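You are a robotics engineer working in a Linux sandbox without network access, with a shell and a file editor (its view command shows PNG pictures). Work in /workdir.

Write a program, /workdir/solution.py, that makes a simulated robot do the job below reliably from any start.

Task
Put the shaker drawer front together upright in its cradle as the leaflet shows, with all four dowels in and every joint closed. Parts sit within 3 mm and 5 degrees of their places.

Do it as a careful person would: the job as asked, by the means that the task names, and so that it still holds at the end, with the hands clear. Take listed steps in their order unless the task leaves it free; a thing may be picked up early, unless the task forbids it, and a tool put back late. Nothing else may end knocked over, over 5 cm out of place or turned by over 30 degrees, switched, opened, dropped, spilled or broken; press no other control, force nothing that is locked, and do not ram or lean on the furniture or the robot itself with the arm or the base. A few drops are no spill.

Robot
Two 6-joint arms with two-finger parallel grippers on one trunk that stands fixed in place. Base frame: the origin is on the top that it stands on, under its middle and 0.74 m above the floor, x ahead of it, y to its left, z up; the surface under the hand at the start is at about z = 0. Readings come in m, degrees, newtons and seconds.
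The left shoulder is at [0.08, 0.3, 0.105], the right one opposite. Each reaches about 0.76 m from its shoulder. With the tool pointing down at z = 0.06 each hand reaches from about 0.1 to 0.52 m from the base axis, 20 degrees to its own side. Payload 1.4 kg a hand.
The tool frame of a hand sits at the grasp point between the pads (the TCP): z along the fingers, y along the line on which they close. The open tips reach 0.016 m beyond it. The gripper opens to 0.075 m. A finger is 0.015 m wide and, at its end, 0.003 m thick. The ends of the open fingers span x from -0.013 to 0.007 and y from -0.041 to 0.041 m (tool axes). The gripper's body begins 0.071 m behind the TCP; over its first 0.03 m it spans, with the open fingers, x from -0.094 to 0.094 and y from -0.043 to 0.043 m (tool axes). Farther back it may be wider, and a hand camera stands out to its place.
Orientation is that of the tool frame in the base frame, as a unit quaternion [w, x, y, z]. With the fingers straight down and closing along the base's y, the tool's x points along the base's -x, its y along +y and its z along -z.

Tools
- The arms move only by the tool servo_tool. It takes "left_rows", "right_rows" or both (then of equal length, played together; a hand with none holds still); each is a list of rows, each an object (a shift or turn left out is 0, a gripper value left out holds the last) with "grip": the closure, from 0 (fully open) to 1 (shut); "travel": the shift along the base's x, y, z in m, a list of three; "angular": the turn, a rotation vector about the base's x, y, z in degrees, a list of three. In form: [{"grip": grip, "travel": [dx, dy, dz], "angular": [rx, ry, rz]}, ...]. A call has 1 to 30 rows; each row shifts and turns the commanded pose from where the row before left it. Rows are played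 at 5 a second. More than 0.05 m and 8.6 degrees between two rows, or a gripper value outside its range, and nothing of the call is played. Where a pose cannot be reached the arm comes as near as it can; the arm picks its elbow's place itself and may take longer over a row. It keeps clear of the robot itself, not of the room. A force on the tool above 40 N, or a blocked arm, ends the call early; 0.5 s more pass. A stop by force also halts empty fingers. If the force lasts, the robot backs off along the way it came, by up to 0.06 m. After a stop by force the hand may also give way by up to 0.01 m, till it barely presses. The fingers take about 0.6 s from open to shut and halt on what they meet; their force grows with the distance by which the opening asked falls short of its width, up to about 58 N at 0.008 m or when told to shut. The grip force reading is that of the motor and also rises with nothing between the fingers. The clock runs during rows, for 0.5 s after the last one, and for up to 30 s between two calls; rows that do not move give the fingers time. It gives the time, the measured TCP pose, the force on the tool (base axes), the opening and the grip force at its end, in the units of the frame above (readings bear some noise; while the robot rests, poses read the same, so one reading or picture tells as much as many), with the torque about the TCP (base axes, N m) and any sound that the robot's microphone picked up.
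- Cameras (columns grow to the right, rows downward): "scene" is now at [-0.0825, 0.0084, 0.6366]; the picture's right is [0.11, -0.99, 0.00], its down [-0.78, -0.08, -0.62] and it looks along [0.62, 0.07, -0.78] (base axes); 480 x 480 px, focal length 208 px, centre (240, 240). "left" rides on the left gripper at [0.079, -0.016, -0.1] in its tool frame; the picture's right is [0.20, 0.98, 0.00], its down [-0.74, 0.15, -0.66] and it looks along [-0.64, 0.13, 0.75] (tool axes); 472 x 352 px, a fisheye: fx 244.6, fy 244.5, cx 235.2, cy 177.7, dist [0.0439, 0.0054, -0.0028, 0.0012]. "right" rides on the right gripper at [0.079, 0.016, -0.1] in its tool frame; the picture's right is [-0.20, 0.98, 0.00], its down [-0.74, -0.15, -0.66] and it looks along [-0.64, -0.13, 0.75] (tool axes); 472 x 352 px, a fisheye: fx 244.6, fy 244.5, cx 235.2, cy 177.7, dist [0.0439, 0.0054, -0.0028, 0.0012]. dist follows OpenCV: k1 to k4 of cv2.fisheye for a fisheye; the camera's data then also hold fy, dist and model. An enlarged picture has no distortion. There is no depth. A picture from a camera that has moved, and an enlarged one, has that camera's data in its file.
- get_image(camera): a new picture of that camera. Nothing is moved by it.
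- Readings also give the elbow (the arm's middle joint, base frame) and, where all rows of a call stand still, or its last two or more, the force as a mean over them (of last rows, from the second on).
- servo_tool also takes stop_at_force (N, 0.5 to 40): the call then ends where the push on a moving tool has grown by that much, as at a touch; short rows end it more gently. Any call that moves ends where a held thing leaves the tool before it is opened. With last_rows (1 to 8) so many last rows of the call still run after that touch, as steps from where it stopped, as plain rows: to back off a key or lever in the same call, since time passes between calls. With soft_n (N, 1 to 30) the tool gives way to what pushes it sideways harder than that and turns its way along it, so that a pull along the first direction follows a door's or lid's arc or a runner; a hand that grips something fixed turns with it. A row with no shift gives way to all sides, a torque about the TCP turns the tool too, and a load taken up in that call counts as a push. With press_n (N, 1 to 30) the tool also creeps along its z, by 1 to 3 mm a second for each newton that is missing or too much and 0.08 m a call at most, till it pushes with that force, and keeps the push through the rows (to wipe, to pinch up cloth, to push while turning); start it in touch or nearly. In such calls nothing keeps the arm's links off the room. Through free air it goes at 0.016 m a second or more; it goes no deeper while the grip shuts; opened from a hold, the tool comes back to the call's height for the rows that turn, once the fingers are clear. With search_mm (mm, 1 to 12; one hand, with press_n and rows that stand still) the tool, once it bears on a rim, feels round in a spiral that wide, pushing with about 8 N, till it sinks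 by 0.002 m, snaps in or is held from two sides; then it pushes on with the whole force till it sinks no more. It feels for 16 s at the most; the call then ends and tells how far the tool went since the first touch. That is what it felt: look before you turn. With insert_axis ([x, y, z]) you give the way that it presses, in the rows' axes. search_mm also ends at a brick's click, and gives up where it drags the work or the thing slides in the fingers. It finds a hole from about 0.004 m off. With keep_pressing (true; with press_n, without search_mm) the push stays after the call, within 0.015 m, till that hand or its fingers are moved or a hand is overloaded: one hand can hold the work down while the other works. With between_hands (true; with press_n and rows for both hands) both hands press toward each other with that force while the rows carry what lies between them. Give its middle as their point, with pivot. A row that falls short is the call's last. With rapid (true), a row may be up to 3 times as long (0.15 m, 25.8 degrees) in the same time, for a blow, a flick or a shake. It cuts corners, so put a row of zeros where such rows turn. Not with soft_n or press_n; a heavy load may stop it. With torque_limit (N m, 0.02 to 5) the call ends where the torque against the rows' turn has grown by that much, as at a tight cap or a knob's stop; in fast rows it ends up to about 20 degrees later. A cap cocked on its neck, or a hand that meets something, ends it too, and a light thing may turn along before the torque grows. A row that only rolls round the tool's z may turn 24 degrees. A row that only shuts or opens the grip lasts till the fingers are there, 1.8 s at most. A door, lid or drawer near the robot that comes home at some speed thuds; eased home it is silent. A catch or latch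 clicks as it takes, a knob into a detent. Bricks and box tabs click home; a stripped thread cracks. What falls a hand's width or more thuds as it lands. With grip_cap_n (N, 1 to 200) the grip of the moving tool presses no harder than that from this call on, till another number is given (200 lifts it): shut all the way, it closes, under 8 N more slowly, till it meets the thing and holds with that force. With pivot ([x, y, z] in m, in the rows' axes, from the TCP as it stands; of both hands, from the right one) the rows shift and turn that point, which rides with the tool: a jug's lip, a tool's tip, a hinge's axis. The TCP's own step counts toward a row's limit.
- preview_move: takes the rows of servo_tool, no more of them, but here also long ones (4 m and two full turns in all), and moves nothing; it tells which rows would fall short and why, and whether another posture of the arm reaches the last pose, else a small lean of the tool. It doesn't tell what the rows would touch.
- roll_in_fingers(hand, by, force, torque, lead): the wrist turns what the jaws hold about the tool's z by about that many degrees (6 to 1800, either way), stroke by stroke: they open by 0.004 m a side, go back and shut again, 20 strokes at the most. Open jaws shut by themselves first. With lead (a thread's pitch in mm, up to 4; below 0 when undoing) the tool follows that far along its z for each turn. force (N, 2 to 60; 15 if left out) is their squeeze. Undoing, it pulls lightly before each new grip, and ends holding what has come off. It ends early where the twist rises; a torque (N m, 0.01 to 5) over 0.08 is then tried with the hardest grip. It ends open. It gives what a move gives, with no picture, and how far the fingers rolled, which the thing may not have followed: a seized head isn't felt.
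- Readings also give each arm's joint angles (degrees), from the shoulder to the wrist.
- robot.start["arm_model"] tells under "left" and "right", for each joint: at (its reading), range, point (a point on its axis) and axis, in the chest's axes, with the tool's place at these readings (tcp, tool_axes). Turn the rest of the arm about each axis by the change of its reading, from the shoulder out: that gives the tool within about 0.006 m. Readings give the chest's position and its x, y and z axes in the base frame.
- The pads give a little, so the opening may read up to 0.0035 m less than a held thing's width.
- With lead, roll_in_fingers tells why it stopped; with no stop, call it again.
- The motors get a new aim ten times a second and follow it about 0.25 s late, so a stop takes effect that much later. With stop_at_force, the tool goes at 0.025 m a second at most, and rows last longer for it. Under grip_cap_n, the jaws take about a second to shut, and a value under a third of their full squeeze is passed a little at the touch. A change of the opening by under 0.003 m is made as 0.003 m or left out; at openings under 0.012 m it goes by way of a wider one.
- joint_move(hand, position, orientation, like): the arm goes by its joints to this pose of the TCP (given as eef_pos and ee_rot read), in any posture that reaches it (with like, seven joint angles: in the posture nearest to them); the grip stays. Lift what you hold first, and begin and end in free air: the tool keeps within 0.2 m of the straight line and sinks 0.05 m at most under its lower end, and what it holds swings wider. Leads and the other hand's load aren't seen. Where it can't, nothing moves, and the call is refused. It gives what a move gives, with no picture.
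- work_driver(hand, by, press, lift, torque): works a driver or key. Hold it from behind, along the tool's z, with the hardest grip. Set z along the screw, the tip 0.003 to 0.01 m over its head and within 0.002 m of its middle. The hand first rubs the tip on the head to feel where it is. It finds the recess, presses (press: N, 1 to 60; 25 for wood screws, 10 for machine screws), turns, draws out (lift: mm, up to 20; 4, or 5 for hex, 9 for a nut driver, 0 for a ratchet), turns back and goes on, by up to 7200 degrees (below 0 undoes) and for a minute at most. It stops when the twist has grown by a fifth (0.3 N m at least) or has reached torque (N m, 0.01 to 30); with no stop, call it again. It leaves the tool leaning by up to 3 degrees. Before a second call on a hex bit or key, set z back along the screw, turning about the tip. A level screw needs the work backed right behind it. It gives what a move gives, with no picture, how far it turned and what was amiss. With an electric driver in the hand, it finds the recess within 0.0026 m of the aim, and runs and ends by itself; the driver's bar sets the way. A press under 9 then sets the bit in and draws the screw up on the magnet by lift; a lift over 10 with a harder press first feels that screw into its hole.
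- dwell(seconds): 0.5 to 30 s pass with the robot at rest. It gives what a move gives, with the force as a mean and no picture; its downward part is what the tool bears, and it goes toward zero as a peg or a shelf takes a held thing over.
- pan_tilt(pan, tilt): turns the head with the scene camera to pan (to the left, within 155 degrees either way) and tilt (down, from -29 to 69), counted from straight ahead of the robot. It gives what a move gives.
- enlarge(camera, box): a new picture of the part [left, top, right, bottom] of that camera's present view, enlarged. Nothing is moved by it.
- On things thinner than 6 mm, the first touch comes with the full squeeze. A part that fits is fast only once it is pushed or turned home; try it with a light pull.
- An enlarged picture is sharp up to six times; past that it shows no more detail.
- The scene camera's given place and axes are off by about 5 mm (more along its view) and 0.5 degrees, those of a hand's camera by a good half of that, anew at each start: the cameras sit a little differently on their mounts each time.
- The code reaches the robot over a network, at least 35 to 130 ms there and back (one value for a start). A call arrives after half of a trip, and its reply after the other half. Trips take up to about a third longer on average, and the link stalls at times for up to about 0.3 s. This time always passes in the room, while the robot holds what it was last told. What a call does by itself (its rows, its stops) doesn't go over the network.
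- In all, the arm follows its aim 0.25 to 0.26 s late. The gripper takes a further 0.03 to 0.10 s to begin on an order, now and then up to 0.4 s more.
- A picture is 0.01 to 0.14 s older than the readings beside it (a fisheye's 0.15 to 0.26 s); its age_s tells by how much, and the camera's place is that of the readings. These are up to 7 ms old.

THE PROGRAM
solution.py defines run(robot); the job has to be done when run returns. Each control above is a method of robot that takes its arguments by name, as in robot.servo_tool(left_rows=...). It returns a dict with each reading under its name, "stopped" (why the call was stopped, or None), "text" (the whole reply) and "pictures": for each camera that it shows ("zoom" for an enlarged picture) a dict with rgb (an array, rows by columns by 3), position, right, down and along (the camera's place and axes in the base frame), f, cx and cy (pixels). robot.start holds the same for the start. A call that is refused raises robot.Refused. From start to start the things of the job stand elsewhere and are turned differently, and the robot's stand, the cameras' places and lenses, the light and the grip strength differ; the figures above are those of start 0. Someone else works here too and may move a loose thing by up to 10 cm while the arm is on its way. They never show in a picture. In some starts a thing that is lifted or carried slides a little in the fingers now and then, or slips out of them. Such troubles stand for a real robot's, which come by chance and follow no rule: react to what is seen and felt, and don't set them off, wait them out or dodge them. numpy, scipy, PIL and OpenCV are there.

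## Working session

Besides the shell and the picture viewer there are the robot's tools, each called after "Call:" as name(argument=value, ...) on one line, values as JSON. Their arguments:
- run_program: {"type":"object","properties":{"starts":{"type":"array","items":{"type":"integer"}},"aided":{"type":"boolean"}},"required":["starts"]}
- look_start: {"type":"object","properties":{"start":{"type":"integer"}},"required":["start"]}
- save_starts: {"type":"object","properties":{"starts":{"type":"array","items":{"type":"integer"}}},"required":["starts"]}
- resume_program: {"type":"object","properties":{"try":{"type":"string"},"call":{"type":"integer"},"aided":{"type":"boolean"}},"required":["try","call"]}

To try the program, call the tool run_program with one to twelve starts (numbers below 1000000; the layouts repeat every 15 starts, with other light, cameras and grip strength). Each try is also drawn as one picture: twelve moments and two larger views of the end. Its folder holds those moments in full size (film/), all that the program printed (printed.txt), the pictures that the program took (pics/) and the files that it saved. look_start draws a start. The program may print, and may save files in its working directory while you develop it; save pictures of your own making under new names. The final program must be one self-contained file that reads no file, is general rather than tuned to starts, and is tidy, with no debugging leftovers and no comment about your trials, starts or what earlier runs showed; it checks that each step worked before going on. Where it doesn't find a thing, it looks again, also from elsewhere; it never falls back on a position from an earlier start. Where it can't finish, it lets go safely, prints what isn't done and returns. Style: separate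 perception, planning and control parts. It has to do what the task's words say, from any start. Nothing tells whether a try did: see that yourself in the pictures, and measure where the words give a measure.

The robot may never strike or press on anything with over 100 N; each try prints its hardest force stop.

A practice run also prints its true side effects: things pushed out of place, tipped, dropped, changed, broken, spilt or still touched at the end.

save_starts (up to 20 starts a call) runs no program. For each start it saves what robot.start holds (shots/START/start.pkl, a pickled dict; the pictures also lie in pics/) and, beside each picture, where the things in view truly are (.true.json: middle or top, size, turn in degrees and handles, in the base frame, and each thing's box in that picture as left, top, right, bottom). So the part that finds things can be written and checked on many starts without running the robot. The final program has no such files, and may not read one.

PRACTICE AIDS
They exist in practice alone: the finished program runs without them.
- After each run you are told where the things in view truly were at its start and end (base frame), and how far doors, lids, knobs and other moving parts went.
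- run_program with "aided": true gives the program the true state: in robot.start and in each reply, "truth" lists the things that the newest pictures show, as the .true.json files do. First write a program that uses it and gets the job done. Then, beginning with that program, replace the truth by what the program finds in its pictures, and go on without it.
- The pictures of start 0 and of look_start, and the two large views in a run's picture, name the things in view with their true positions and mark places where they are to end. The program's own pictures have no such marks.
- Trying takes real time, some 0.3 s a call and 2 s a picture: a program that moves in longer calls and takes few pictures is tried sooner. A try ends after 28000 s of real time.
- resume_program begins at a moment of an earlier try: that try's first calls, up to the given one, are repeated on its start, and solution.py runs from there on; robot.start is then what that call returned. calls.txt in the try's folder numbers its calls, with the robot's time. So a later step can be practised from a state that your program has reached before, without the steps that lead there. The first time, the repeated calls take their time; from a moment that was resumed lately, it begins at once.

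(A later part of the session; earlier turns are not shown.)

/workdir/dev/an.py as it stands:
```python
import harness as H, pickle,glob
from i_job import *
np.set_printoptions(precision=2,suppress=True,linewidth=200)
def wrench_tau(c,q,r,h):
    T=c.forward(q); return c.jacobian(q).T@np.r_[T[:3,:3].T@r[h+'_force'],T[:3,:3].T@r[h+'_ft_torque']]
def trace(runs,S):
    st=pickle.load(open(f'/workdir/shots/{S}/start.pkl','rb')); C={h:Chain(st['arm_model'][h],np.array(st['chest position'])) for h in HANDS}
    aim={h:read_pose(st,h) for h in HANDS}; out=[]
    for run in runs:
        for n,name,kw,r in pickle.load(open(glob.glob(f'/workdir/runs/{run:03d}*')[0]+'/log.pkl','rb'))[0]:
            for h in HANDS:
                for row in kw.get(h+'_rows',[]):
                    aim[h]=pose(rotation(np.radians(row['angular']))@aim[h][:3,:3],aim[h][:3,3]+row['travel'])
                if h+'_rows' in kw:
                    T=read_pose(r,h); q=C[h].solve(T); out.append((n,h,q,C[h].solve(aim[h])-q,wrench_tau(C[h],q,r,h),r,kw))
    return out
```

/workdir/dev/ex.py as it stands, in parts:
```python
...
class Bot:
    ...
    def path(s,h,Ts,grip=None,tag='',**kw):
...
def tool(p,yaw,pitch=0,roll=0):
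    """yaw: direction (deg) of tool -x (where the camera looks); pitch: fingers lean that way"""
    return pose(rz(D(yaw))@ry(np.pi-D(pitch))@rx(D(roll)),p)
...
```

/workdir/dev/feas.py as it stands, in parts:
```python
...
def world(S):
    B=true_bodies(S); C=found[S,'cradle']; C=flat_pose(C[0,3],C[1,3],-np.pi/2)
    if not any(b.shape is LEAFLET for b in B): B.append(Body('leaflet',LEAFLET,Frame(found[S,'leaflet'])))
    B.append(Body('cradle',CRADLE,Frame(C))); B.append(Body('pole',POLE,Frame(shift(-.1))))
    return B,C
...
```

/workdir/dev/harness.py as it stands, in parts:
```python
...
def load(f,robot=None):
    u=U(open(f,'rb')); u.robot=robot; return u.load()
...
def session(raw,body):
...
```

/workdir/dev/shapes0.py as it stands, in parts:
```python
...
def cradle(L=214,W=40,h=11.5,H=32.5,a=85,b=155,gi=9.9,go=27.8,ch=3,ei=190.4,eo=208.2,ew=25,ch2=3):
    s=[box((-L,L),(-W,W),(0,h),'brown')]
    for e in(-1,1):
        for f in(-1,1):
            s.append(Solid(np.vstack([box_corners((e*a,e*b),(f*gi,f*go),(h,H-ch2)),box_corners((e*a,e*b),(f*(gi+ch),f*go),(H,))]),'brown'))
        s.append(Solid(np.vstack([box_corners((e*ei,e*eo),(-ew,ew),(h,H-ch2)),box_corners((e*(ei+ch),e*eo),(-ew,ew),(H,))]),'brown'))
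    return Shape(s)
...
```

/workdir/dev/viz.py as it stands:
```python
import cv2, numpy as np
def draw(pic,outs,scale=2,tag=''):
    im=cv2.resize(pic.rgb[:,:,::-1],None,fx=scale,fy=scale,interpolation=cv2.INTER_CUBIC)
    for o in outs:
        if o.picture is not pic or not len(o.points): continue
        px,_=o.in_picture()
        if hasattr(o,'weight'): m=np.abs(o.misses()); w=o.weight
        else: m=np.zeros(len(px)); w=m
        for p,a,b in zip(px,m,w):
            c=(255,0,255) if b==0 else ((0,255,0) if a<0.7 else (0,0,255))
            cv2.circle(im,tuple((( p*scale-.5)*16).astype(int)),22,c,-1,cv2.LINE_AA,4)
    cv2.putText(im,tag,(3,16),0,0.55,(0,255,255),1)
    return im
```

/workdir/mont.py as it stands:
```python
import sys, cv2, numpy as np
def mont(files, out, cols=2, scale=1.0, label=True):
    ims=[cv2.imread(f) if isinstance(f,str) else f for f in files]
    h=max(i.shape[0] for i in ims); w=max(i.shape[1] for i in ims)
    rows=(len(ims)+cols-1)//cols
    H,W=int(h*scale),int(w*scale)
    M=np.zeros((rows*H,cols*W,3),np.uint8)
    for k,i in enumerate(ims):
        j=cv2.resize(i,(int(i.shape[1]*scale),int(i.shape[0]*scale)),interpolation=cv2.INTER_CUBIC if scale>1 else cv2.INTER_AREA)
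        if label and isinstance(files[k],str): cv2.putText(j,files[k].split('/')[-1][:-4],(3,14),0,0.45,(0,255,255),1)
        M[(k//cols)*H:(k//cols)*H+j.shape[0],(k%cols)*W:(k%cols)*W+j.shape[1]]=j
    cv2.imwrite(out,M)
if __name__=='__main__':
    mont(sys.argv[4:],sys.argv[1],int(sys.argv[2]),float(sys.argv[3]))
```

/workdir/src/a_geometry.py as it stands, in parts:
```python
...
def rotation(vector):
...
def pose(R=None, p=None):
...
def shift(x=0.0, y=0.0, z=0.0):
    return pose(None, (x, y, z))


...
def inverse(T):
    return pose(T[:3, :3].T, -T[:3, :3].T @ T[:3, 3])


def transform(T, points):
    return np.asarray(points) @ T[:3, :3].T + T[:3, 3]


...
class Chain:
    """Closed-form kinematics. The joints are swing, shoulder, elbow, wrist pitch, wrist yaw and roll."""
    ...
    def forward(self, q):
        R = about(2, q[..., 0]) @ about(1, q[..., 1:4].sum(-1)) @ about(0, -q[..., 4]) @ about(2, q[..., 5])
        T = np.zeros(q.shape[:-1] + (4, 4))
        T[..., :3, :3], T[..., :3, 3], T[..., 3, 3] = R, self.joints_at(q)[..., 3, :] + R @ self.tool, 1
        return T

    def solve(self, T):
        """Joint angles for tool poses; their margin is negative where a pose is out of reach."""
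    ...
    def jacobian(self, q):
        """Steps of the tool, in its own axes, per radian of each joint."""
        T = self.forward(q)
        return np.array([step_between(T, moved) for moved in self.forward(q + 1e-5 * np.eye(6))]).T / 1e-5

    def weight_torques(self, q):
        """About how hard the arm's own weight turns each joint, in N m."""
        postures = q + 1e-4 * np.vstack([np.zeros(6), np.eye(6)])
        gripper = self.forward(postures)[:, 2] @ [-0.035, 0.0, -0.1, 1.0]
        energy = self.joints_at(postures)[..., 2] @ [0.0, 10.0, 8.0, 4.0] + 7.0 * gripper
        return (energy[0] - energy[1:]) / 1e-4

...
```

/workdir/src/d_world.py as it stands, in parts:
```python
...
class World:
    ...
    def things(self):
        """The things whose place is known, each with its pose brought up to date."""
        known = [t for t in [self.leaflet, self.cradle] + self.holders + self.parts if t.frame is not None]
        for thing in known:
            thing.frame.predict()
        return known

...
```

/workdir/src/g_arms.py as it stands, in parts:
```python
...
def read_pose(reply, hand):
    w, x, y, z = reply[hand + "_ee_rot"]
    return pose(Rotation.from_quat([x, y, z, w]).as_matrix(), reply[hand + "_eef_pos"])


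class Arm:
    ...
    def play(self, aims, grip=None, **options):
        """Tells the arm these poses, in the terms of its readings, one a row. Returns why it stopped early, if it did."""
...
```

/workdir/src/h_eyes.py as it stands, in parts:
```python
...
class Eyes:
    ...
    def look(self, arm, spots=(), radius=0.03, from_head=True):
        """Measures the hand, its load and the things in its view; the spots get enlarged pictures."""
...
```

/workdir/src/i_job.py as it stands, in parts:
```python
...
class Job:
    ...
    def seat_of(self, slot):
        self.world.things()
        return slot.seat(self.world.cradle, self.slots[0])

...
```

```bash
cd /workdir/dev && cat > t.py <<'EOF'
from an import *
tr=trace([13],0)
for h in HANDS:
    L=np.array([t[3] for t in tr if t[1]==h]); T=np.array([t[4] for t in tr if t[1]==h]); Q=np.array([t[2] for t in tr if t[1]==h])
    if len(L)<10: continue
    print(h,len(L))
    st=pickle.load(open('/workdir/shots/0/start.pkl','rb')); c=Chain(st['arm_model'][h],np.array(st['chest position']))
    G=np.array([c.weight_torques(q) for q in Q])
    for j in range(6):
        A=np.c_[L[:,j],G[:,j],np.ones(len(L))]
        x=np.linalg.lstsq(A,T[:,j],rcond=None)[0]
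        print(j,x,'res',np.std(A@x-T[:,j]).round(3),'std tau',T[:,j].std().round(3),'std lead',(L[:,j].std()/DEG).round(2))
for t in tr:
    if t[0]>185: print(t[0],t[3]/DEG,t[4],t[5][t[1]+'_force'])
EOF
python t.py | cut -c1-170 | head -90
```

```text
left 49
0 [-0.9   0.    0.54] res 0.181 std tau 0.19 std lead 3.59
1 [ 6.77  0.72 -5.03] res 0.565 std tau 0.581 std lead 6.08
2 [ 0.41  1.89 -8.83] res 0.759 std tau 0.76 std lead 4.58
3 [-0.88 -0.2   0.11] res 0.503 std tau 0.503 std lead 1.99
4 [-0.03  7.67 -0.23] res 0.075 std tau 0.08 std lead 10.08
5 [-0.27 50.41 -0.39] res 0.081 std tau 0.082 std lead 6.35
right 132
0 [-0.23  0.   -0.03] res 0.291 std tau 0.294 std lead 8.43
1 [-0.43 -0.09  1.2 ] res 0.855 std tau 0.86 std lead 33.34
2 [ 0.06 -0.25  1.23] res 1.086 std tau 1.089 std lead 31.69
3 [-0.15 -0.12  0.22] res 0.67 std tau 0.672 std lead 8.09
4 [ 0.05 -0.16 -0.01] res 0.113 std tau 0.113 std lead 18.1
5 [-0.01 -2.67  0.  ] res 0.058 std tau 0.058 std lead 15.83
189 [ -3.88  63.73 -45.42  88.47   1.81   1.82] [-0.16 -0.76 -0.94 -0.63 -0.05 -0.01] [1.3, 1.8, 1.3]
190 [ -3.87  63.93 -46.06  88.66   1.52   2.06] [ 0.44  0.54 -0.12 -0.33  0.13  0.06] [0.7, 2.7, -0.8]
191 [ -4.06  63.85 -45.95  88.35   1.94   2.32] [-0.3   0.6   0.7   0.45 -0.04  0.02] [-0.3, -1.5, -1.0]
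192 [ -4.02  63.89 -46.57  89.11   1.8    2.25] [-0.13  0.88  0.82  0.44 -0.02  0.01] [-0.4, -1.1, -1.5]
193 [ -3.98  64.   -47.41  89.85   1.67   2.36] [ 0.21 -0.37 -1.03 -0.81  0.13  0.02] [1.9, 3.8, 0.8]
194 [ -3.98  63.82 -47.19  89.82   1.69   2.32] [-0.44  0.64  0.7   0.42 -0.12 -0.01] [-0.1, -1.5, -1.1]
195 [ -4.01  65.38 -48.58  90.92   1.64   2.19] [-0.62 -2.29 -1.64 -0.6  -0.17 -0.05] [1.1, -0.1, 4.1]
196 [ -3.99  65.68 -48.96  91.17   1.63   2.1 ] [-0.16 -2.13 -1.77 -0.78 -0.05 -0.02] [1.1, 1.4, 3.9]
197 [ -3.87  66.03 -49.49  91.68   1.5    2.29] [-0.04 -2.89 -1.99 -0.71 -0.02 -0.  ] [0.1, 0.0, 5.1]
198 [ -3.98  66.25 -49.92  92.43   1.68   2.14] [ 0.07 -2.31 -1.66 -0.59 -0.    0.03] [0.1, 0.5, 4.2]
199 [ -3.97  66.47 -50.2   92.76   1.66   2.22] [ 0.28 -2.77 -1.58 -0.36  0.05  0.01] [-1.2, -1.2, 4.9]
200 [ -4.03  64.7  -50.08  91.93   1.9    2.04] [ 0.04 -0.03  0.18  0.19  0.02 -0.01] [-0.5, -0.8, 0.1]
201 [ -3.99  64.72 -50.16  92.02   1.73   2.1 ] [-0.79  0.27  0.39  0.28 -0.21 -0.07] [0.6, -1.5, -0.4]
205 [ -3.96  64.72 -50.16  92.02   1.71   2.11] [-0.18 -0.28 -0.36 -0.19 -0.06 -0.02] [0.7, 0.7, 0.6]
206 [ -3.91  62.35 -41.43  85.87   1.64   2.09] [0.1  0.73 1.02 0.72 0.01 0.01] [-1.6, -2.4, -1.5]
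207 [ -3.92  62.37 -41.46  85.91   1.7    2.  ] [-0.93  0.3   0.67  0.54 -0.26 -0.08] [0.0, -3.0, -0.8]
211 [ -3.93  62.37 -41.53  86.06   1.76   2.03] [ 0.17 -0.4  -0.46 -0.29  0.05 -0.01] [0.3, 1.0, 0.8]
212 [ -1.16 132.94 -93.53  67.97   2.98   3.07] [-0.17 -0.18  0.05  0.19 -0.1   0.03] [-1.0, -0.3, 0.5]
213 [ -1.14 132.94 -93.51  67.95   2.97   3.09] [-0.07  0.02  0.42  0.36 -0.03  0.  ] [-1.5, 0.0, -0.3]
215 [  -0.37  133.14 -103.13   76.92    1.81    5.52] [0.14 0.32 1.33 0.91 0.13 0.12] [-3.6, 1.4, -1.0]
216 [  -0.41  133.23 -103.21   77.02    1.82    5.48] [ 0.1  -0.14 -0.4  -0.23  0.04 -0.01] [1.0, 0.1, 0.5]
217 [  -0.41  133.23 -103.21   77.02    1.82    5.48] [ 0.   -0.1  -0.37 -0.27 -0.01  0.02] [1.0, -0.1, 0.2]
220 [  -0.55  134.37 -109.02   81.43    2.19    5.31] [-0.41  0.62  1.88  1.3  -0.27 -0.17] [-4.9, -1.0, -1.0]
221 [  -0.56  134.24 -109.01   81.39    2.48    4.89] [-0.22  0.91  1.92  1.   -0.1  -0.1 ] [-3.8, -0.4, -2.7]
222 [  -0.98  133.87 -108.61   81.54    2.84    4.75] [-0.29  0.32  1.11  0.78 -0.13 -0.14] [-3.1, -0.9, -0.5]
223 [  -0.94  134.   -108.63   81.64    2.66    4.66] [ 0.   -0.17 -0.13  0.03  0.01 -0.01] [-0.2, 0.0, 0.7]
224 [  -0.54  134.16 -108.78   81.71    2.09    4.51] [ 0.04 -0.34 -0.89 -0.5  -0.02 -0.01] [2.0, -0.2, 1.0]
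225 [  -0.32  134.21 -108.82   81.26    1.85    5.33] [-0.04  0.28  0.36  0.1  -0.01  0.03] [-0.3, 0.0, -1.0]
226 [  -0.75  134.19 -108.99   81.31    2.49    5.17] [-0.06  0.19  0.13 -0.02  0.01 -0.04] [0.2, -0.4, -0.7]
227 [  -0.48  134.13 -108.94   81.44    2.46    5.02] [0.22 0.48 0.75 0.27 0.13 0.12] [-0.8, 1.2, -1.7]
228 [  -0.69  134.28 -109.06   81.65    2.76    4.75] [ 0.01 -0.32 -0.55 -0.2  -0.03 -0.04] [0.8, -0.2, 1.2]
229 [  -0.82  134.29 -110.29   83.04    2.88    4.22] [-0.51 -0.14 -0.37 -0.2  -0.29 -0.13] [0.6, -2.1, 0.4]
230 [  -0.8   133.95 -110.5    83.44    2.58    4.45] [-0.38 -0.25  0.08  0.26 -0.21 -0.01] [-1.4, -1.0, 1.2]
231 [  -0.65  133.87 -110.5    83.31    2.35    4.55] [ 0.22 -0.07 -0.1  -0.04  0.12  0.04] [0.2, 0.8, 0.2]
232 [  -0.29  134.31 -110.78   83.21    1.78    4.63] [-0.05 -0.01 -0.31 -0.27 -0.03  0.03] [1.1, -0.2, -0.2]
233 [  -0.57  134.38 -110.81   83.46    2.24    5.28] [-0.36  0.13  0.2   0.06 -0.18 -0.07] [-0.4, -1.3, -0.5]
234 [  -0.8   134.32 -110.73   83.33    2.54    5.09] [-0.03  0.07 -0.12 -0.18  0.06  0.03] [0.7, -0.2, -0.5]
235 [  -0.8   134.09 -104.9    77.51    2.54    5.21] [ 0.04  0.15 -0.07 -0.23  0.05  0.02] [0.9, 0.0, -0.8]
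236 [  -0.8   134.07 -104.88   77.51    2.54    5.2 ] [-0.08  0.14  0.07 -0.09 -0.03  0.  ] [0.3, -0.3, -0.7]
238 [-12.27 104.38 -65.23  64.39  31.01 -28.8 ] [-0.63  0.57  1.7   1.26 -0.2  -0.18] [-3.5, -4.2, -2.4]
239 [-12.25 104.37 -65.2   64.37  31.   -28.78] [-0.41  0.24  0.93  0.75 -0.16 -0.13] [-2.0, -2.6, -1.1]
241 [-12.66 107.13 -74.42  70.06  31.29 -29.39] [ 0.25 -0.1  -0.53 -0.44  0.13  0.03] [1.2, 1.4, 0.3]
242 [-12.66 107.13 -74.42  70.06  31.29 -29.39] [-0.19 -0.1  -0.6  -0.46 -0.06 -0.03] [2.2, 0.6, 0.5]
246 [-12.53 106.9  -74.52  70.24  31.34 -29.45] [-0.24  0.2   0.41  0.25 -0.1  -0.05] [-0.5, -1.1, -0.6]
247 [-12.53 106.9  -74.47  70.44  31.47 -29.62] [ 0.03 -0.34 -0.7  -0.44 -0.05  0.04] [1.4, 1.0, 1.0]
248 [-12.61 107.32 -75.11  70.91  31.33 -29.63] [ 0.04  0.14 -0.06 -0.13 -0.01 -0.02] [0.6, 0.4, -0.3]
249 [-12.56 107.39 -75.19  71.04  31.08 -29.25] [ 0.21 -0.42 -0.73 -0.44  0.05  0.06] [1.0, 1.3, 1.1]
250 [-12.54 107.38 -74.78  70.94  31.13 -29.07] [-0.35  0.48  0.69  0.33 -0.15 -0.04] [-0.6, -1.4, -1.4]
251 [-12.46 107.33 -74.35  70.54  31.23 -29.16] [ 0.43 -0.5  -1.26 -0.83  0.14  0.11] [2.3, 2.8, 1.6]
252 [-12.53 107.37 -74.38  70.49  31.35 -29.37] [ 0.02 -0.47 -0.34  0.02 -0.01 -0.01] [-0.1, 0.0, 1.4]
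253 [-12.56 107.46 -75.04  70.97  31.25 -29.33] [ 0.04 -0.04 -0.2  -0.14 -0.   -0.05] [0.6, 0.3, 0.2]
254 [-12.59 107.26 -74.93  70.85  31.22 -29.35] [-0.33  0.36  0.71  0.44 -0.15 -0.11] [-0.9, -1.7, -1.0]
255 [-12.65 107.04 -74.81  70.64  31.36 -29.33] [-0.28  0.52  0.71  0.33 -0.15 -0.08] [-0.6, -1.3, -1.5]
256 [-12.64 107.2  -75.04  70.82  31.52 -29.47] [ 0.46 -0.23 -0.85 -0.65  0.17  0.08] [1.6, 2.4, 0.7]
257 [-12.5  107.2  -75.04  70.96  31.55 -29.5 ] [-0.02  0.27  0.12 -0.05 -0.    0.02] [0.3, 0.2, -0.7]
258 [-12.5  107.2  -75.04  70.96  31.55 -29.5 ] [0.26 0.49 0.56 0.23 0.1  0.04] [-1.0, 0.3, -1.3]
262 [-12.59 107.37 -75.36  71.27  31.56 -29.53] [ 0.01 -0.28 -0.96 -0.74 -0.02  0.11] [2.4, 1.7, 0.8]
263 [-12.56 107.38 -75.34  71.17  31.28 -29.83] [ 0.05  0.94  1.83  1.08  0.03 -0.  ] [-3.9, -2.0, -2.8]
264 [-12.44 107.25 -75.28  71.1   30.96 -29.41] [ 0.23 -0.03  0.23  0.25  0.13  0.02] [-1.2, 0.0, 0.1]
265 [-12.41 107.09 -75.16  71.29  30.86 -28.64] [ 0.23 -0.25 -0.47 -0.28  0.1   0.06] [0.6, 1.1, 0.7]
266 [-12.61 107.39 -75.93  71.44  31.13 -28.61] [-0.31 -0.19 -0.21 -0.03 -0.11 -0.02] [0.7, -0.5, 0.7]
267 [-12.71 107.29 -75.98  71.39  31.28 -29.01] [ 0.13 -0.5  -1.   -0.57  0.09  0.07] [1.9, 1.6, 1.6]
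268 [-12.78 107.34 -76.02  71.2   31.25 -28.99] [ 0.13 -0.36 -0.84 -0.53  0.04 -0.02] [1.8, 1.3, 1.1]
269 [-12.74 107.31 -76.34  71.48  31.27 -28.98] [ 0.12 -0.   -0.3  -0.23  0.07  0.02] [0.9, 0.9, 0.2]
270 [-12.64 108.54 -78.39  72.73  31.14 -29.02] [ 0.31 -2.28 -2.67 -0.88  0.13  0.09] [2.6, 2.6, 6.8]
271 [-12.76 109.19 -79.08  73.2   31.32 -29.07] [ 0.23 -2.38 -2.56 -0.71  0.12  0.08] [2.0, 2.0, 7.1]
272 [-12.62 109.79 -79.71  73.63  31.13 -29.03] [ 0.39 -2.53 -2.09 -0.17  0.16  0.03] [-0.2, 1.1, 7.6]
273 [-12.73 110.27 -80.13  73.9   31.25 -29.09] [ 0.13 -3.04 -2.61 -0.31  0.05  0.04] [0.5, 0.8, 9.1]
274 [-12.76 110.71 -80.55  74.13  31.28 -29.09] [-0.01 -3.45 -2.77 -0.16 -0.06  0.01] [0.1, 0.2, 10.4]
275 [-12.39 109.65 -80.82  74.77  31.04 -29.55] [-0.07 -0.7  -1.41 -0.77 -0.08  0.08] [2.9, 1.7, 2.2]
276 [-12.44 109.59 -80.76  74.7   31.15 -29.58] [-0.   -0.56 -0.8  -0.34 -0.02  0.09] [1.1, 0.9, 1.7]
280 [-12.48 109.59 -80.79  74.71  31.16 -29.62] [ 0.23 -0.33 -0.62 -0.33  0.1   0.08] [0.8, 1.3, 1.0]
281 [-12.49 107.   -71.7   68.23  31.13 -29.5 ] [-0.01  0.22  0.69  0.52  0.01 -0.09] [-1.7, -1.2, -0.8]
282 [-12.49 107.   -71.7   68.23  31.13 -29.5 ] [-0.24  0.26  0.94  0.73 -0.07 -0.1 ] [-2.1, -2.1, -1.0]
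```

View /workdir/runs/015_start0/film.png

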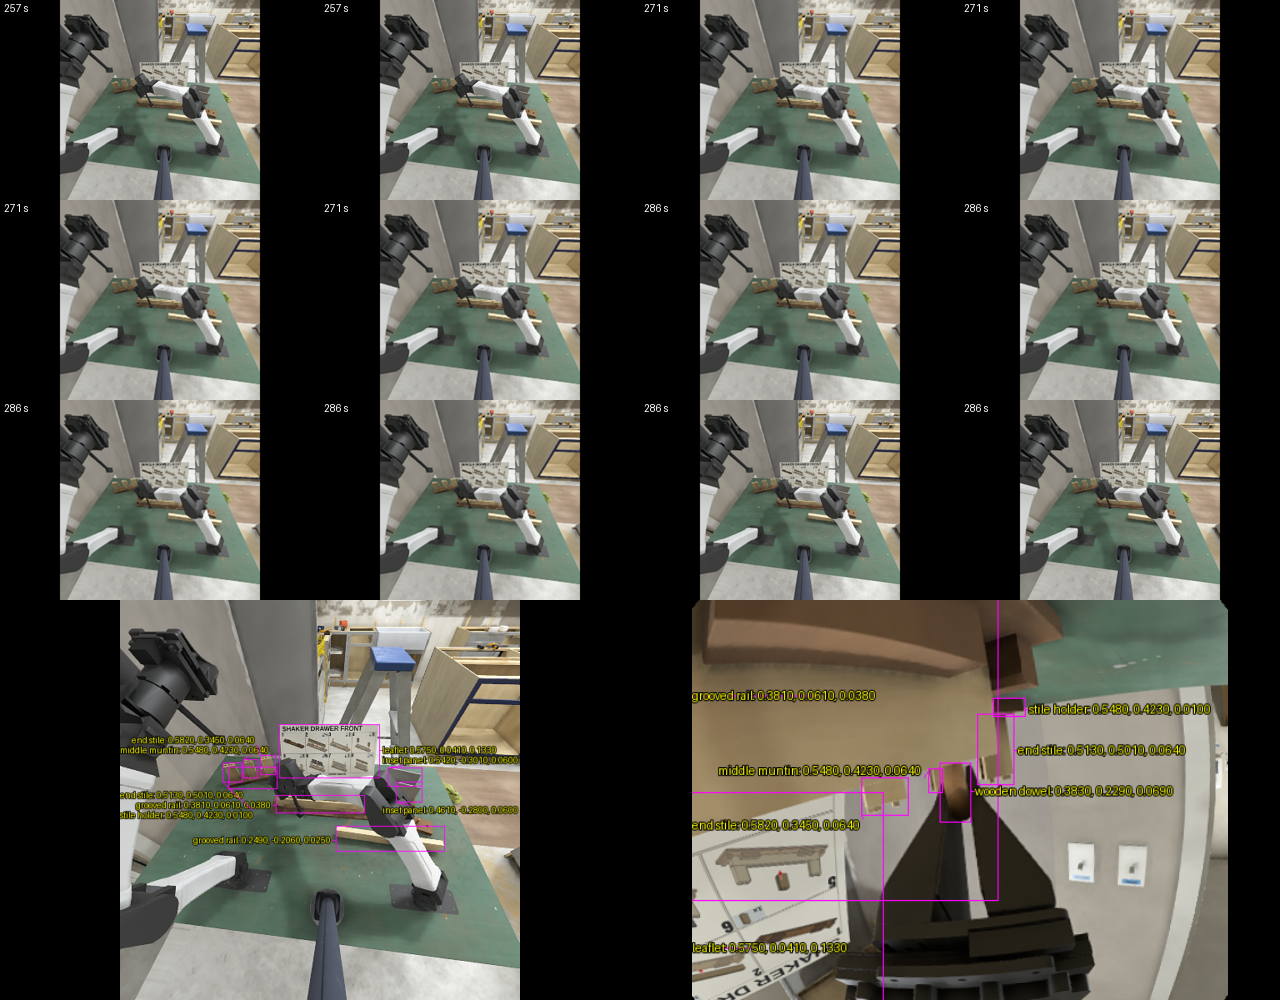

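```bash
cd /workdir && grep -n "==" runs/013_start0/printed.txt runs/012_start0/printed.txt; ls runs/015_start0/pics | head -40; python mont.py view/a.png 3 1.0 runs/015_start0/pics/19[7-9]*.png runs/015_start0/pics/20[3-5]*.png
```

```text
runs/013_start0/printed.txt:26:== lower left dowel right 2.61 [ 0.  0. 14.] 50 0.0095
runs/013_start0/printed.txt:60:== lower right dowel right 1.49 [ 0.  0. 14.] 15 0.0095
223_zoom.json
223_zoom.png
226_right.json
226_right.png
227_zoom.json
227_zoom.png
228_zoom.json
228_zoom.png
232_right.json
232_right.png
233_zoom.json
233_zoom.png
234_zoom.json
234_zoom.png
239_right.json
239_right.png
240_zoom.json
240_zoom.png
241_zoom.json
241_zoom.png
245_right.json
245_right.png
246_zoom.json
246_zoom.png
247_zoom.json
247_zoom.png
251_right.json
251_right.png
252_zoom.json
252_zoom.png
254_zoom.json
254_zoom.png[ WARN:0@0.014] global loadsave.cpp:275 findDecoder imread_('runs/015_start0/pics/19[7-9]*.png'): can't open/read file: check file path/integrity
[ WARN:0@0.014] global loadsave.cpp:275 findDecoder imread_('runs/015_start0/pics/20[3-5]*.png'): can't open/read file: check file path/integrity
Traceback (most recent call last):
  File "/workdir/mont.py", line 14, in <module>
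    mont(sys.argv[4:],sys.argv[1],int(sys.argv[2]),float(sys.argv[3]))
    ~~~~^^^^^^^^^^^^^^^^^^^^^^^^^^^^^^^^^^^^^^^^^^^^^^^^^^^^^^^^^^^^^^
  File "/workdir/mont.py", line 4, in mont
    h=max(i.shape[0] for i in ims); w=max(i.shape[1] for i in ims)
  File "/workdir/mont.py", line 4, in <genexpr>
    h=max(i.shape[0] for i in ims); w=max(i.shape[1] for i in ims)
          ^^^^^^^
AttributeError: 'NoneType' object has no attribute 'shape'
```

View /workdir/runs/015_start0/fits/0199.jpg

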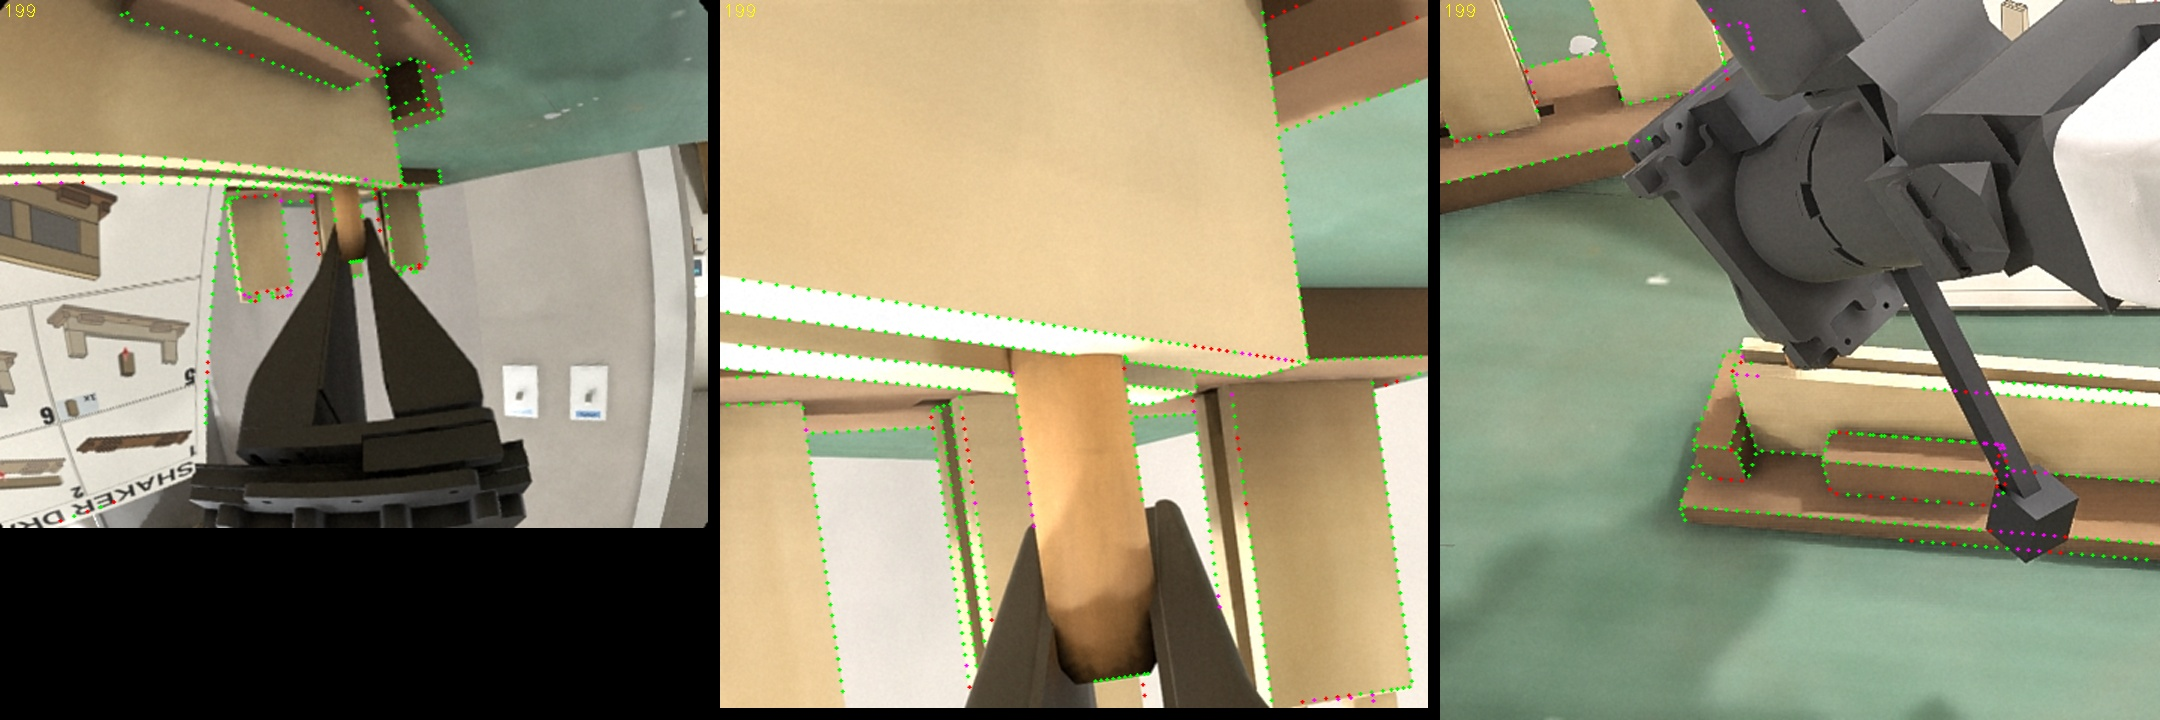

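```bash
cd /workdir/dev && cat > t.py <<'EOF'
from an import *
st=pickle.load(open('/workdir/shots/0/start.pkl','rb')); c=Chain(st['arm_model']['right'],np.array(st['chest position']))
job=H.load('/workdir/runs/013_start0/state_261.pkl'); aim=job.arms[1].aim
def tr(log,aim,n0,n1):
    L,T=[],[]
    for n,name,kw,r in log:
        if n0<n<=n1 and 'right_rows' in kw:
            for row in kw['right_rows']: aim=pose(rotation(np.radians(row['angular']))@aim[:3,:3],aim[:3,3]+row['travel'])
            q=c.solve(read_pose(r,'right')); L.append(c.solve(aim)-q); T.append(wrench_tau(c,q,r,'right')); print(n,L[-1]/DEG,T[-1],r['right_force'])
    return np.array(L),np.array(T)
log=pickle.load(open('/workdir/runs/013_start0/log.pkl','rb'))[0]
for s,n1 in ((188,210),(261,283)):
    L,T=tr(log,H.load(f'/workdir/runs/013_start0/state_{s}.pkl').arms[1].aim,s,n1)
    for j in range(6):
        x=np.polyfit(L[:,j],T[:,j],1); print(j,x,np.std(np.polyval(x,L[:,j])-T[:,j]).round(2), np.corrcoef(L[:,j],T[:,j])[0,1].round(2))
EOF
python t.py | cut -c1-170 | head -90; grep -n "press_n\|servo" /workdir/runs/015_start0/calls.txt | tail -12 | cut -c1-200
```

```text
189 [ 0.09 -0.42  0.41  0.12 -0.03  0.27] [-0.16 -0.76 -0.94 -0.63 -0.05 -0.01] [1.3, 1.8, 1.3]
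190 [ 0.13 -0.36  0.2   0.01 -0.36  0.18] [ 0.44  0.54 -0.12 -0.33  0.13  0.06] [0.7, 2.7, -0.8]
191 [ 0.03 -0.34  0.53 -0.61 -0.21  0.08] [-0.3   0.6   0.7   0.45 -0.04  0.02] [-0.3, -1.5, -1.0]
192 [ 0.   -0.25  0.23 -0.23 -0.13 -0.01] [-0.13  0.88  0.82  0.44 -0.02  0.01] [-0.4, -1.1, -1.5]
193 [ 0.01 -0.19 -0.5   0.43 -0.09  0.  ] [ 0.21 -0.37 -1.03 -0.81  0.13  0.02] [1.9, 3.8, 0.8]
194 [-0.   -0.13 -1.01  0.89 -0.04  0.01] [-0.44  0.64  0.7   0.42 -0.12 -0.01] [-0.1, -1.5, -1.1]
195 [-0.05  0.97  0.15 -0.09 -0.04 -0.08] [-0.62 -2.29 -1.64 -0.6  -0.17 -0.05] [1.1, -0.1, 4.1]
196 [-0.04  1.14  0.37 -0.31 -0.04 -0.18] [-0.16 -2.13 -1.77 -0.78 -0.05 -0.02] [1.1, 1.4, 3.9]
197 [ 0.08  1.36  0.43 -0.26 -0.18  0.02] [-0.04 -2.89 -1.99 -0.71 -0.02 -0.  ] [0.1, 0.0, 5.1]
198 [-0.03  1.46  0.58  0.03  0.01 -0.13] [ 0.07 -2.31 -1.66 -0.59 -0.    0.03] [0.1, 0.5, 4.2]
199 [-0.02  1.57  0.86 -0.08 -0.01 -0.06] [ 0.28 -2.77 -1.58 -0.36  0.05  0.01] [-1.2, -1.2, 4.9]
200 [-0.07  0.11  0.11 -0.36  0.1  -0.02] [ 0.04 -0.03  0.18  0.19  0.02 -0.01] [-0.5, -0.8, 0.1]
201 [-0.03  0.13  0.03 -0.28 -0.07  0.04] [-0.79  0.27  0.39  0.28 -0.21 -0.07] [0.6, -1.5, -0.4]
205 [-0.    0.13  0.04 -0.28 -0.09  0.05] [-0.18 -0.28 -0.36 -0.19 -0.06 -0.02] [0.7, 0.7, 0.6]
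206 [ 0.05  0.22 -0.28  0.16 -0.16  0.04] [0.1  0.73 1.02 0.72 0.01 0.01] [-1.6, -2.4, -1.5]
207 [ 0.05  0.25 -0.31  0.19 -0.1  -0.05] [-0.93  0.3   0.67  0.54 -0.26 -0.08] [0.0, -3.0, -0.8]
0 [99.82 -0.18] 0.36 0.25
1 [-100.24    0.  ] 0.61 -0.89
2 [-68.66  -0.27] 0.91 -0.51
3 [ 3.05 -0.12] 0.52 0.04
4 [-14.74  -0.07] 0.1 -0.25
5 [ 5.08 -0.01] 0.04 0.26
262 [-0.08  0.25 -0.51  0.34  0.25  0.37] [ 0.01 -0.28 -0.96 -0.74 -0.02  0.11] [2.4, 1.7, 0.8]
263 [-0.09  0.41 -0.67  0.26  0.05  0.02] [ 0.05  0.94  1.83  1.08  0.03 -0.  ] [-3.9, -2.0, -2.8]
264 [ 0.03  0.42 -0.35 -0.14 -0.19 -0.2 ] [ 0.23 -0.03  0.23  0.25  0.13  0.02] [-1.2, 0.0, 0.1]
265 [ 0.13  0.26  0.09 -0.14 -0.31  0.07] [ 0.23 -0.25 -0.47 -0.28  0.1   0.06] [0.6, 1.1, 0.7]
266 [ 0.08  0.1   0.18 -0.28 -0.3   0.27] [-0.31 -0.19 -0.21 -0.03 -0.11 -0.02] [0.7, -0.5, 0.7]
267 [-0.   -0.08  0.24 -0.38 -0.34  0.25] [ 0.13 -0.5  -1.   -0.57  0.09  0.07] [1.9, 1.6, 1.6]
268 [-0.07 -0.17  0.66 -0.89 -0.38  0.21] [ 0.13 -0.36 -0.84 -0.53  0.04 -0.02] [1.8, 1.3, 1.1]
269 [-0.03 -0.31  0.76 -0.94 -0.37  0.17] [ 0.12 -0.   -0.3  -0.23  0.07  0.02] [0.9, 0.9, 0.2]
270 [ 0.06  0.27  1.6  -1.94 -0.47  0.12] [ 0.31 -2.28 -2.67 -0.88  0.13  0.09] [2.6, 2.6, 6.8]
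271 [-0.05  0.82  1.49 -1.94 -0.29  0.07] [ 0.23 -2.38 -2.56 -0.71  0.12  0.08] [2.0, 2.0, 7.1]
272 [ 0.09  1.33  1.43 -1.99 -0.48  0.1 ] [ 0.39 -2.53 -2.09 -0.17  0.16  0.03] [-0.2, 1.1, 7.6]
273 [-0.03  1.73  1.57 -2.2  -0.36  0.05] [ 0.13 -3.04 -2.61 -0.31  0.05  0.04] [0.5, 0.8, 9.1]
274 [-0.06  2.1   1.7  -2.45 -0.33  0.05] [-0.01 -3.45 -2.77 -0.16 -0.06  0.01] [0.1, 0.2, 10.4]
275 [ 0.18  0.38 -0.27  0.23 -0.28  0.17] [-0.07 -0.7  -1.41 -0.77 -0.08  0.08] [2.9, 1.7, 2.2]
276 [ 0.14  0.32 -0.21  0.16 -0.17  0.13] [-0.   -0.56 -0.8  -0.34 -0.02  0.09] [1.1, 0.9, 1.7]
280 [ 0.09  0.32 -0.24  0.17 -0.15  0.09] [ 0.23 -0.33 -0.62 -0.33  0.1   0.08] [0.8, 1.3, 1.0]
281 [ 0.1  -0.02  0.11  0.18 -0.17  0.21] [-0.01  0.22  0.69  0.52  0.01 -0.09] [-1.7, -1.2, -0.8]
282 [ 0.1  -0.02  0.11  0.18 -0.17  0.21] [-0.24  0.26  0.94  0.73 -0.07 -0.1 ] [-2.1, -2.1, -1.0]
0 [-15.83   0.1 ] 0.17 -0.13
1 [-92.56  -0.13] 0.69 -0.83
2 [-73.82  -0.32] 0.79 -0.79
3 [10.52 -0.07] 0.49 0.34
4 [-8.75 -0.  ] 0.08 -0.33
5 [-0.74  0.03] 0.06 -0.03
194:194 263.3 s servo_tool
195:195 264.5 s servo_tool
196:196 265.4 s servo_tool
200:200 269.7 s servo_tool
201:201 271.0 s servo_tool
202:202 271.8 s servo_tool
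206:206 276.4 s servo_tool
207:207 277.6 s servo_tool
208:208 278.5 s servo_tool
212:212 282.9 s servo_tool
213:213 284.1 s servo_tool
214:214 285.0 s servo_tool
```

```bash
cd /workdir/dev && cat > t.py <<'EOF'
from an import *
st=pickle.load(open('/workdir/shots/0/start.pkl','rb')); c=Chain(st['arm_model']['right'],np.array(st['chest position']))
aim=H.load('/workdir/runs/013_start0/state_188.pkl').arms[1].aim
log=pickle.load(open('/workdir/runs/015_start0/log.pkl','rb'))[0]
for n,name,kw,r in log:
    if 'right_rows' in kw:
        q=c.solve(read_pose(r,'right')); tau=wrench_tau(c,q,r,'right')
        dz=min(np.arange(0,.15,.0005),key=lambda d:np.sum((80*(c.solve(shift(z=-d)@aim)-q)[1:3]+tau[1:3])**2))
        L=c.solve(shift(z=-dz)@aim)-q
        print(n,dz,L/DEG,tau,-tau/L)
print(q/DEG); print(log[-4][3]['text'])
EOF
python t.py | cut -c1-170 | head -90
```

```text
189 0.0035 [ 0.06 -0.44  0.83 -0.32  0.13  0.42] [ 0.43 -0.66 -1.14 -0.85  0.08 -0.  ] [-446.66  -85.36   78.39 -153.83  -38.89    0.44]
190 0.0025 [ 0.06 -0.44  0.6  -0.09  0.13  0.42] [ 0.23 -0.33 -0.87 -0.71  0.04 -0.01] [-237.62  -43.08   82.99 -461.71  -19.92    0.76]
194 0.0265 [ 0.01  0.14  1.42 -0.96  0.04  0.37] [-0.38 -1.6  -1.76 -0.96 -0.1  -0.06] [2236.07  638.08   71.06  -57.2   128.43    9.56]
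195 0.025500000000000002 [ 0.02  0.13  1.17 -0.7   0.03  0.38] [ 0.24 -1.47 -1.56 -0.81  0.02 -0.03] [-557.72  645.51   76.32  -66.88  -38.4     5.17]
196 0.026000000000000002 [ 0.02  0.14  1.27 -0.8   0.03  0.38] [-0.05 -1.44 -1.68 -0.92 -0.02 -0.04] [103.88 587.42  75.89 -65.76  32.26   5.85]
200 0.0605 [ 0.04  2.3   3.07 -1.91  0.15  0.28] [ 0.82 -4.9  -3.64 -1.42  0.11  0.05] [-1138.42   122.01    68.01   -42.67   -43.62   -10.23]
201 0.053 [-0.02  1.99  1.86 -0.39  0.21  0.24] [ 0.57 -3.52 -2.35 -0.77  0.13  0.  ] [1442.55  101.31   72.37 -114.15  -35.11   -1.15]
202 0.0535 [-0.03  1.99  1.97 -0.5   0.21  0.24] [-0.21 -3.75 -2.42 -0.76 -0.09 -0.08] [-432.39  108.06   70.31  -86.47   23.39   19.16]
206 0.097 [-0.03  5.69  3.44 -3.32  0.17  0.16] [ 0.68 -8.73 -4.23 -0.81  0.11  0.01] [1122.97   87.86   70.39  -13.97  -36.04   -2.64]
207 0.095 [-0.03  5.54  3.26 -2.99  0.17  0.16] [ 0.27 -8.37 -4.05 -0.76 -0.04 -0.06] [439.86  86.56  71.19 -14.63  14.25  19.51]
208 0.099 [-0.04  5.83  3.69 -3.71  0.18  0.16] [ 0.26 -9.06 -4.38 -0.85 -0.06 -0.06] [376.14  89.06  67.97 -13.2   19.2   22.06]
212 0.1395 [-0.06  8.82  3.03 -2.23  0.06  0.14] [  0.54 -12.5   -3.98  -0.08  -0.09  -0.09] [540.13  81.18  75.25  -2.11  84.94  35.23]
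213 0.14350000000000002 [-0.07  9.25  3.23 -2.85  0.07  0.14] [  0.54 -12.91  -4.48  -0.32  -0.08  -0.1 ] [460.22  79.98  79.51  -6.39  66.88  42.13]
214 0.1465 [-0.07  9.54  3.42 -3.34  0.08  0.14] [  0.89 -13.25  -4.94  -0.59   0.    -0.04] [707.15  79.54  82.78 -10.12  -3.73  16.43]
[61.14 42.09 75.07 -1.29 -4.38 -0.24]
clock: 285.0
left_eef_pos: [0.3625, 0.3008, 0.5021]
left_ee_rot: [0.777, 0.018, 0.629, 0.01]
left_force: [0.6, -0.8, -1.0]
left_mean force: [0.0, -0.11, 0.29]
left_ft_torque: [0.04, 0.0, 0.03]
left_grip_width: 0.0346
left_gripper_force: 0.1
left_joint angles: [-0.8, -33.9, 0.0, 95.0, 16.9, 88.4, -2.0]
left_elbow: [-0.0669, 0.298, 0.3241]
right_eef_pos: [0.3798, 0.2534, 0.0981]
right_ee_rot: [0.474, -0.415, 0.739, 0.241]
right_force: [-12.0, -18.2, 22.9]
right_mean force: [-11.92, -19.61, 22.57]
right_ft_torque: [-0.64, 0.45, 0.07]
right_grip_width: 0.0068
right_gripper_force: 57.9
right_joint angles: [61.1, 42.2, 0.0, 75.0, -1.3, 94.4, -0.2]
right_elbow: [0.1549, -0.127, 0.301]
right joints allow a turn about the tool's z of: [120.0, -120.0]
chest position: [0.0001, 0.0001, 0.1048]
chest axes: [[1.0, 0.0, 0.0003], [0.0, 1.0, 0.0002], [-0.0003, -0.0002, 1.0]]
head pan, tilt: [6.2, 51.4]
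```

```bash
cd /workdir && cat > solution.py <<'EOF'
import sys; sys.path[:0]=['/workdir/dev','/workdir/src']
import harness as H, pickle
from i_job import *
K=np.array([80,80,80,10,10,10.])
def body(job,fresh,cfg):
    arm=next(a for a in job.arms if a.held); part=arm.held; slot=next(s for s in job.slots if not s.is_done)
    spots=np.array([transform(job.world.cradle.T,p) for _,p in slot.aims])
    tips=transform(inverse(shift(z=slot.entry)@job.seat_of(slot)),spots)
    c=arm.tool.nominal
    def st(tag):
        job.world.things()
        up=part.T[:3,2]*np.sign(part.T[2,2])
        print(tag,'tip',((transform(part.T,tips)-transform(job.seat_of(slot),tips))/MM).ravel(),'lean',up[:2]/DEG,'F',arm.force,'lead',(c.solve(arm.aim)-arm.tool.q)/DEG)
    st('start')
    ref=arm.read
    for k in range(3):
        arm.play([shift(z=-MM*k)@arm.aim for k in (1,2,3,4,5,5,5)]); st('down')
    job.eyes.look(arm,spots); st('look')
    for F in (4,8,12,16,20,25,30,0):
      for rep in range(2):
        want=ref.copy(); want[2,3]=arm.read[2,3]
        q=c.solve(want); tau=c.jacobian(q).T@np.r_[want[:3,:3].T@[0,0,-F],0,0,0]
        told=c.solve(arm.aim); goal=q+tau/K
        print(arm.play([c.forward(told+(goal-told)*s) for s in (.2,.4,.6,.8,1,1,1,1)]) or '',end=''); st(f'F{F}')
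      if F in (12,30,0): job.eyes.look(arm,spots); st('look')
def run(robot): H.session(robot,body)
EOF
echo '{"upto":3,"resume":"/workdir/runs/013_start0/state_261.pkl"}' > dev/cfg.json
```

```text
(no output)
```

Call:
resume_program(try="013_start0", call=261)

```text
start 0: the program ran to its end; ended at 406 s after 35 calls; force stops 0; side effects: front rail0 is still touched; front dowel2 is still touched; picture: runs/016_start0/film.png
truly, at the start (base frame, m): grooved rail middle [0.222, 0.306, 0.025], turned -99.0 degrees; grooved rail middle [0.249, -0.206, 0.025], turned -94.0 degrees; middle muntin middle [0.548, 0.423, 0.064], turned -66.0 degrees; end stile middle [0.513, 0.501, 0.064], turned -66.0 degrees; inset panel middle [0.461, -0.28, 0.06], turned -105.0 degrees; wooden dowel middle [0.359, -0.264, 0.025], turned -17.0 degrees; wooden dowel middle [0.335, -0.341, 0.025], turned -17.0 degrees; end stile middle [0.582, 0.345, 0.064], turned 114.0 degrees; inset panel middle [0.542, -0.301, 0.06], turned -105.0 degrees; wooden dowel middle [0.347, -0.303, 0.025], turned -17.0 degrees; wooden dowel middle [0.323, -0.379, 0.025], turned -17.0 degrees; dowel holder middle [0.341, -0.322, 0.01], turned -107.0 degrees; panel holder middle [0.501, -0.291, 0.013], turned -105.0 degrees; stile holder middle [0.548, 0.423, 0.01], turned -66.0 degrees; leaflet middle [0.575, 0.041, 0.133], turned -84.0 degrees
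truly, at the end (base frame, m): grooved rail middle [0.38, 0.06, 0.037], turned 90.0 degrees; grooved rail middle [0.249, -0.206, 0.025], turned -94.0 degrees; middle muntin middle [0.548, 0.423, 0.064], turned -66.0 degrees; end stile middle [0.513, 0.501, 0.064], turned -66.0 degrees; inset panel middle [0.461, -0.28, 0.06], turned -105.0 degrees; wooden dowel middle [0.358, -0.267, 0.025], turned -17.0 degrees; wooden dowel middle [0.38, -0.105, 0.061], turned -12.0 degrees; end stile middle [0.582, 0.345, 0.064], turned 114.0 degrees; inset panel middle [0.542, -0.301, 0.06], turned -105.0 degrees; wooden dowel middle [0.346, -0.305, 0.025], turned -17.0 degrees; panel holder middle [0.501, -0.291, 0.013], turned -105.0 degrees; dowel holder middle [0.34, -0.324, 0.01], turned -107.0 degrees; leaflet middle [0.575, 0.041, 0.133], turned -84.0 degrees
ol 0.5mm 0.11° | lea:0.98/93 cra:0.94/184 pan:0.95/20 dow:0.97/34 rai:0.93/200 pan:0.89/18 dow:0.82/10 dow*:0.78/59 rai:0.95/80
look tip [ 0.1  0.5 12.4] lean [-0.7 -0.4] F [1.  0.6 1.7] lead [ 0.   0.7 -0.  -0.1  0.1  0.3]
F4 tip [-1.4  0.5  8. ] lean [0.2 0.1] F [-0.1 -1.7  0.9] lead [-0.1  0.8  0.1  1.4  0.1 -0.1]
F4 tip [-1.   0.1  7.9] lean [0.  0.1] F [1.4 1.2 4.3] lead [-0.1  1.   0.9  0.5  0.1  0. ]
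F8 tip [-1.2  0.1  7.2] lean [0.3 0.1] F [0.1 1.  7. ] lead [-0.   1.8  1.9  1.1  0.2  0.1]
F8 tip [-1.2  0.2  7.2] lean [0.3 0.1] F [1.2 1.2 7.6] lead [-0.   1.8  2.   1.   0.2  0. ]
F12 tip [-1.7  0.   6.4] lean [0.1 0. ] F [-0.3  1.6 12.1] lead [-0.   3.1  2.3  2.2  0.4  0.1]
F12 tip [-1.7  0.   6.4] lean [0.1 0. ] F [ 0.   1.  12.5] lead [-0.   3.1  2.4  2.   0.4  0.1]
  [278] fit tool 2.1mm 0.39° | lea:0.98/93 cra:0.93/176 pan:0.94/15 dow:0.97/34 rai:0.93/208 pan:0.89/18 dow:0.82/10 dow*:0.70/46 rai:0.95/80
look tip [-0.3 -0.2  8.2] lean [-0.1 -0. ] F [-0.2  0.7 11.6] lead [-0.   3.1  2.4  2.   0.4  0.1]
F16 tip [-1.3  0.2  3.2] lean [ 0.1 -0. ] F [ 1.1  0.6 13.9] lead [-0.1  4.   2.4  3.6  0.5 -0. ]
F16 tip [-1.4  0.6 -1.6] lean [ 0.1 -0.1] F [ 2.4  0.9 13.4] lead [-0.1  4.   2.5  3.6  0.4  0.1]
F20 tip [-2.1  0.3 -2.7] lean [ 0.4 -0. ] F [ 0.8 -0.5 19.5] lead [-0.1  5.   4.1  3.3  0.6  0.1]
F20 tip [-2.3  0.7 -2.7] lean [ 0.4 -0. ] F [ 0.4  0.4 18.6] lead [-0.2  5.   4.4  3.   0.6 -0. ]
F25 tip [-5.  -0.4 -4.9] lean [0.8 0.1] F [ 0.3  0.4 23.5] lead [-0.2  6.4  4.8  3.9  0.8 -0.1]
F25 tip [-5.  -0.6 -5.6] lean [0.9 0.2] F [ 0.  -0.2 24.5] lead [-0.2  6.3  5.3  3.4  0.8  0. ]
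F30 tip [-6.3 -0.5 -9.1] lean [1.3 0.4] F [ 1.7  0.5 27.5] lead [-0.3  7.3  6.   4.5  1.   0. ]
F30 tip [-5.9 -1.  -9.5] lean [1.3 0.3] F [-0.1 -0.5 29.5] lead [-0.2  7.4  6.6  3.8  1.   0. ]
  [290] fit tool 9.4mm 1.68° | lea:0.97/101 cra:0.91/107 pan:0.93/13 dow:0.97/33 rai:0.94/189 pan:0.81/15 dow:0.92/11 dow*:0.81/20 rai:0.95/80
look tip [-0.2 -0.  -1.3] lean [-0.2 -0.3] F [-1.2 -0.4 28.9] lead [-0.2  7.4  6.6  3.8  1.   0. ]
F0 tip [6.3 0.4 8.4] lean [-2.3 -1. ] F [-0.1  0.5  4.7] lead [-0.   0.9  1.1 -1.5 -0.1 -0.1]
F0 tip [5.9 0.8 8.8] lean [-1.9 -0.8] F [-2.5 -2.  -1.5] lead [-0.   0.2 -0.1  0.1 -0.2 -0.1]
  [296] fit tool 10.7mm 1.85° | lea:0.97/73 cra:0.84/183 pan:0.93/13 dow:0.97/34 rai:0.93/225 pan:0.84/18 dow:0.92/11 dow*:0.75/19 rai:0.95/80
look tip [-0.3 -0.1 -0.7] lean [-0.2 -0.3] F [-3.1 -1.6 -1.8] lead [-0.1  0.2 -0.1  0.  -0.2 -0.1]
@296 end
110 s real
```

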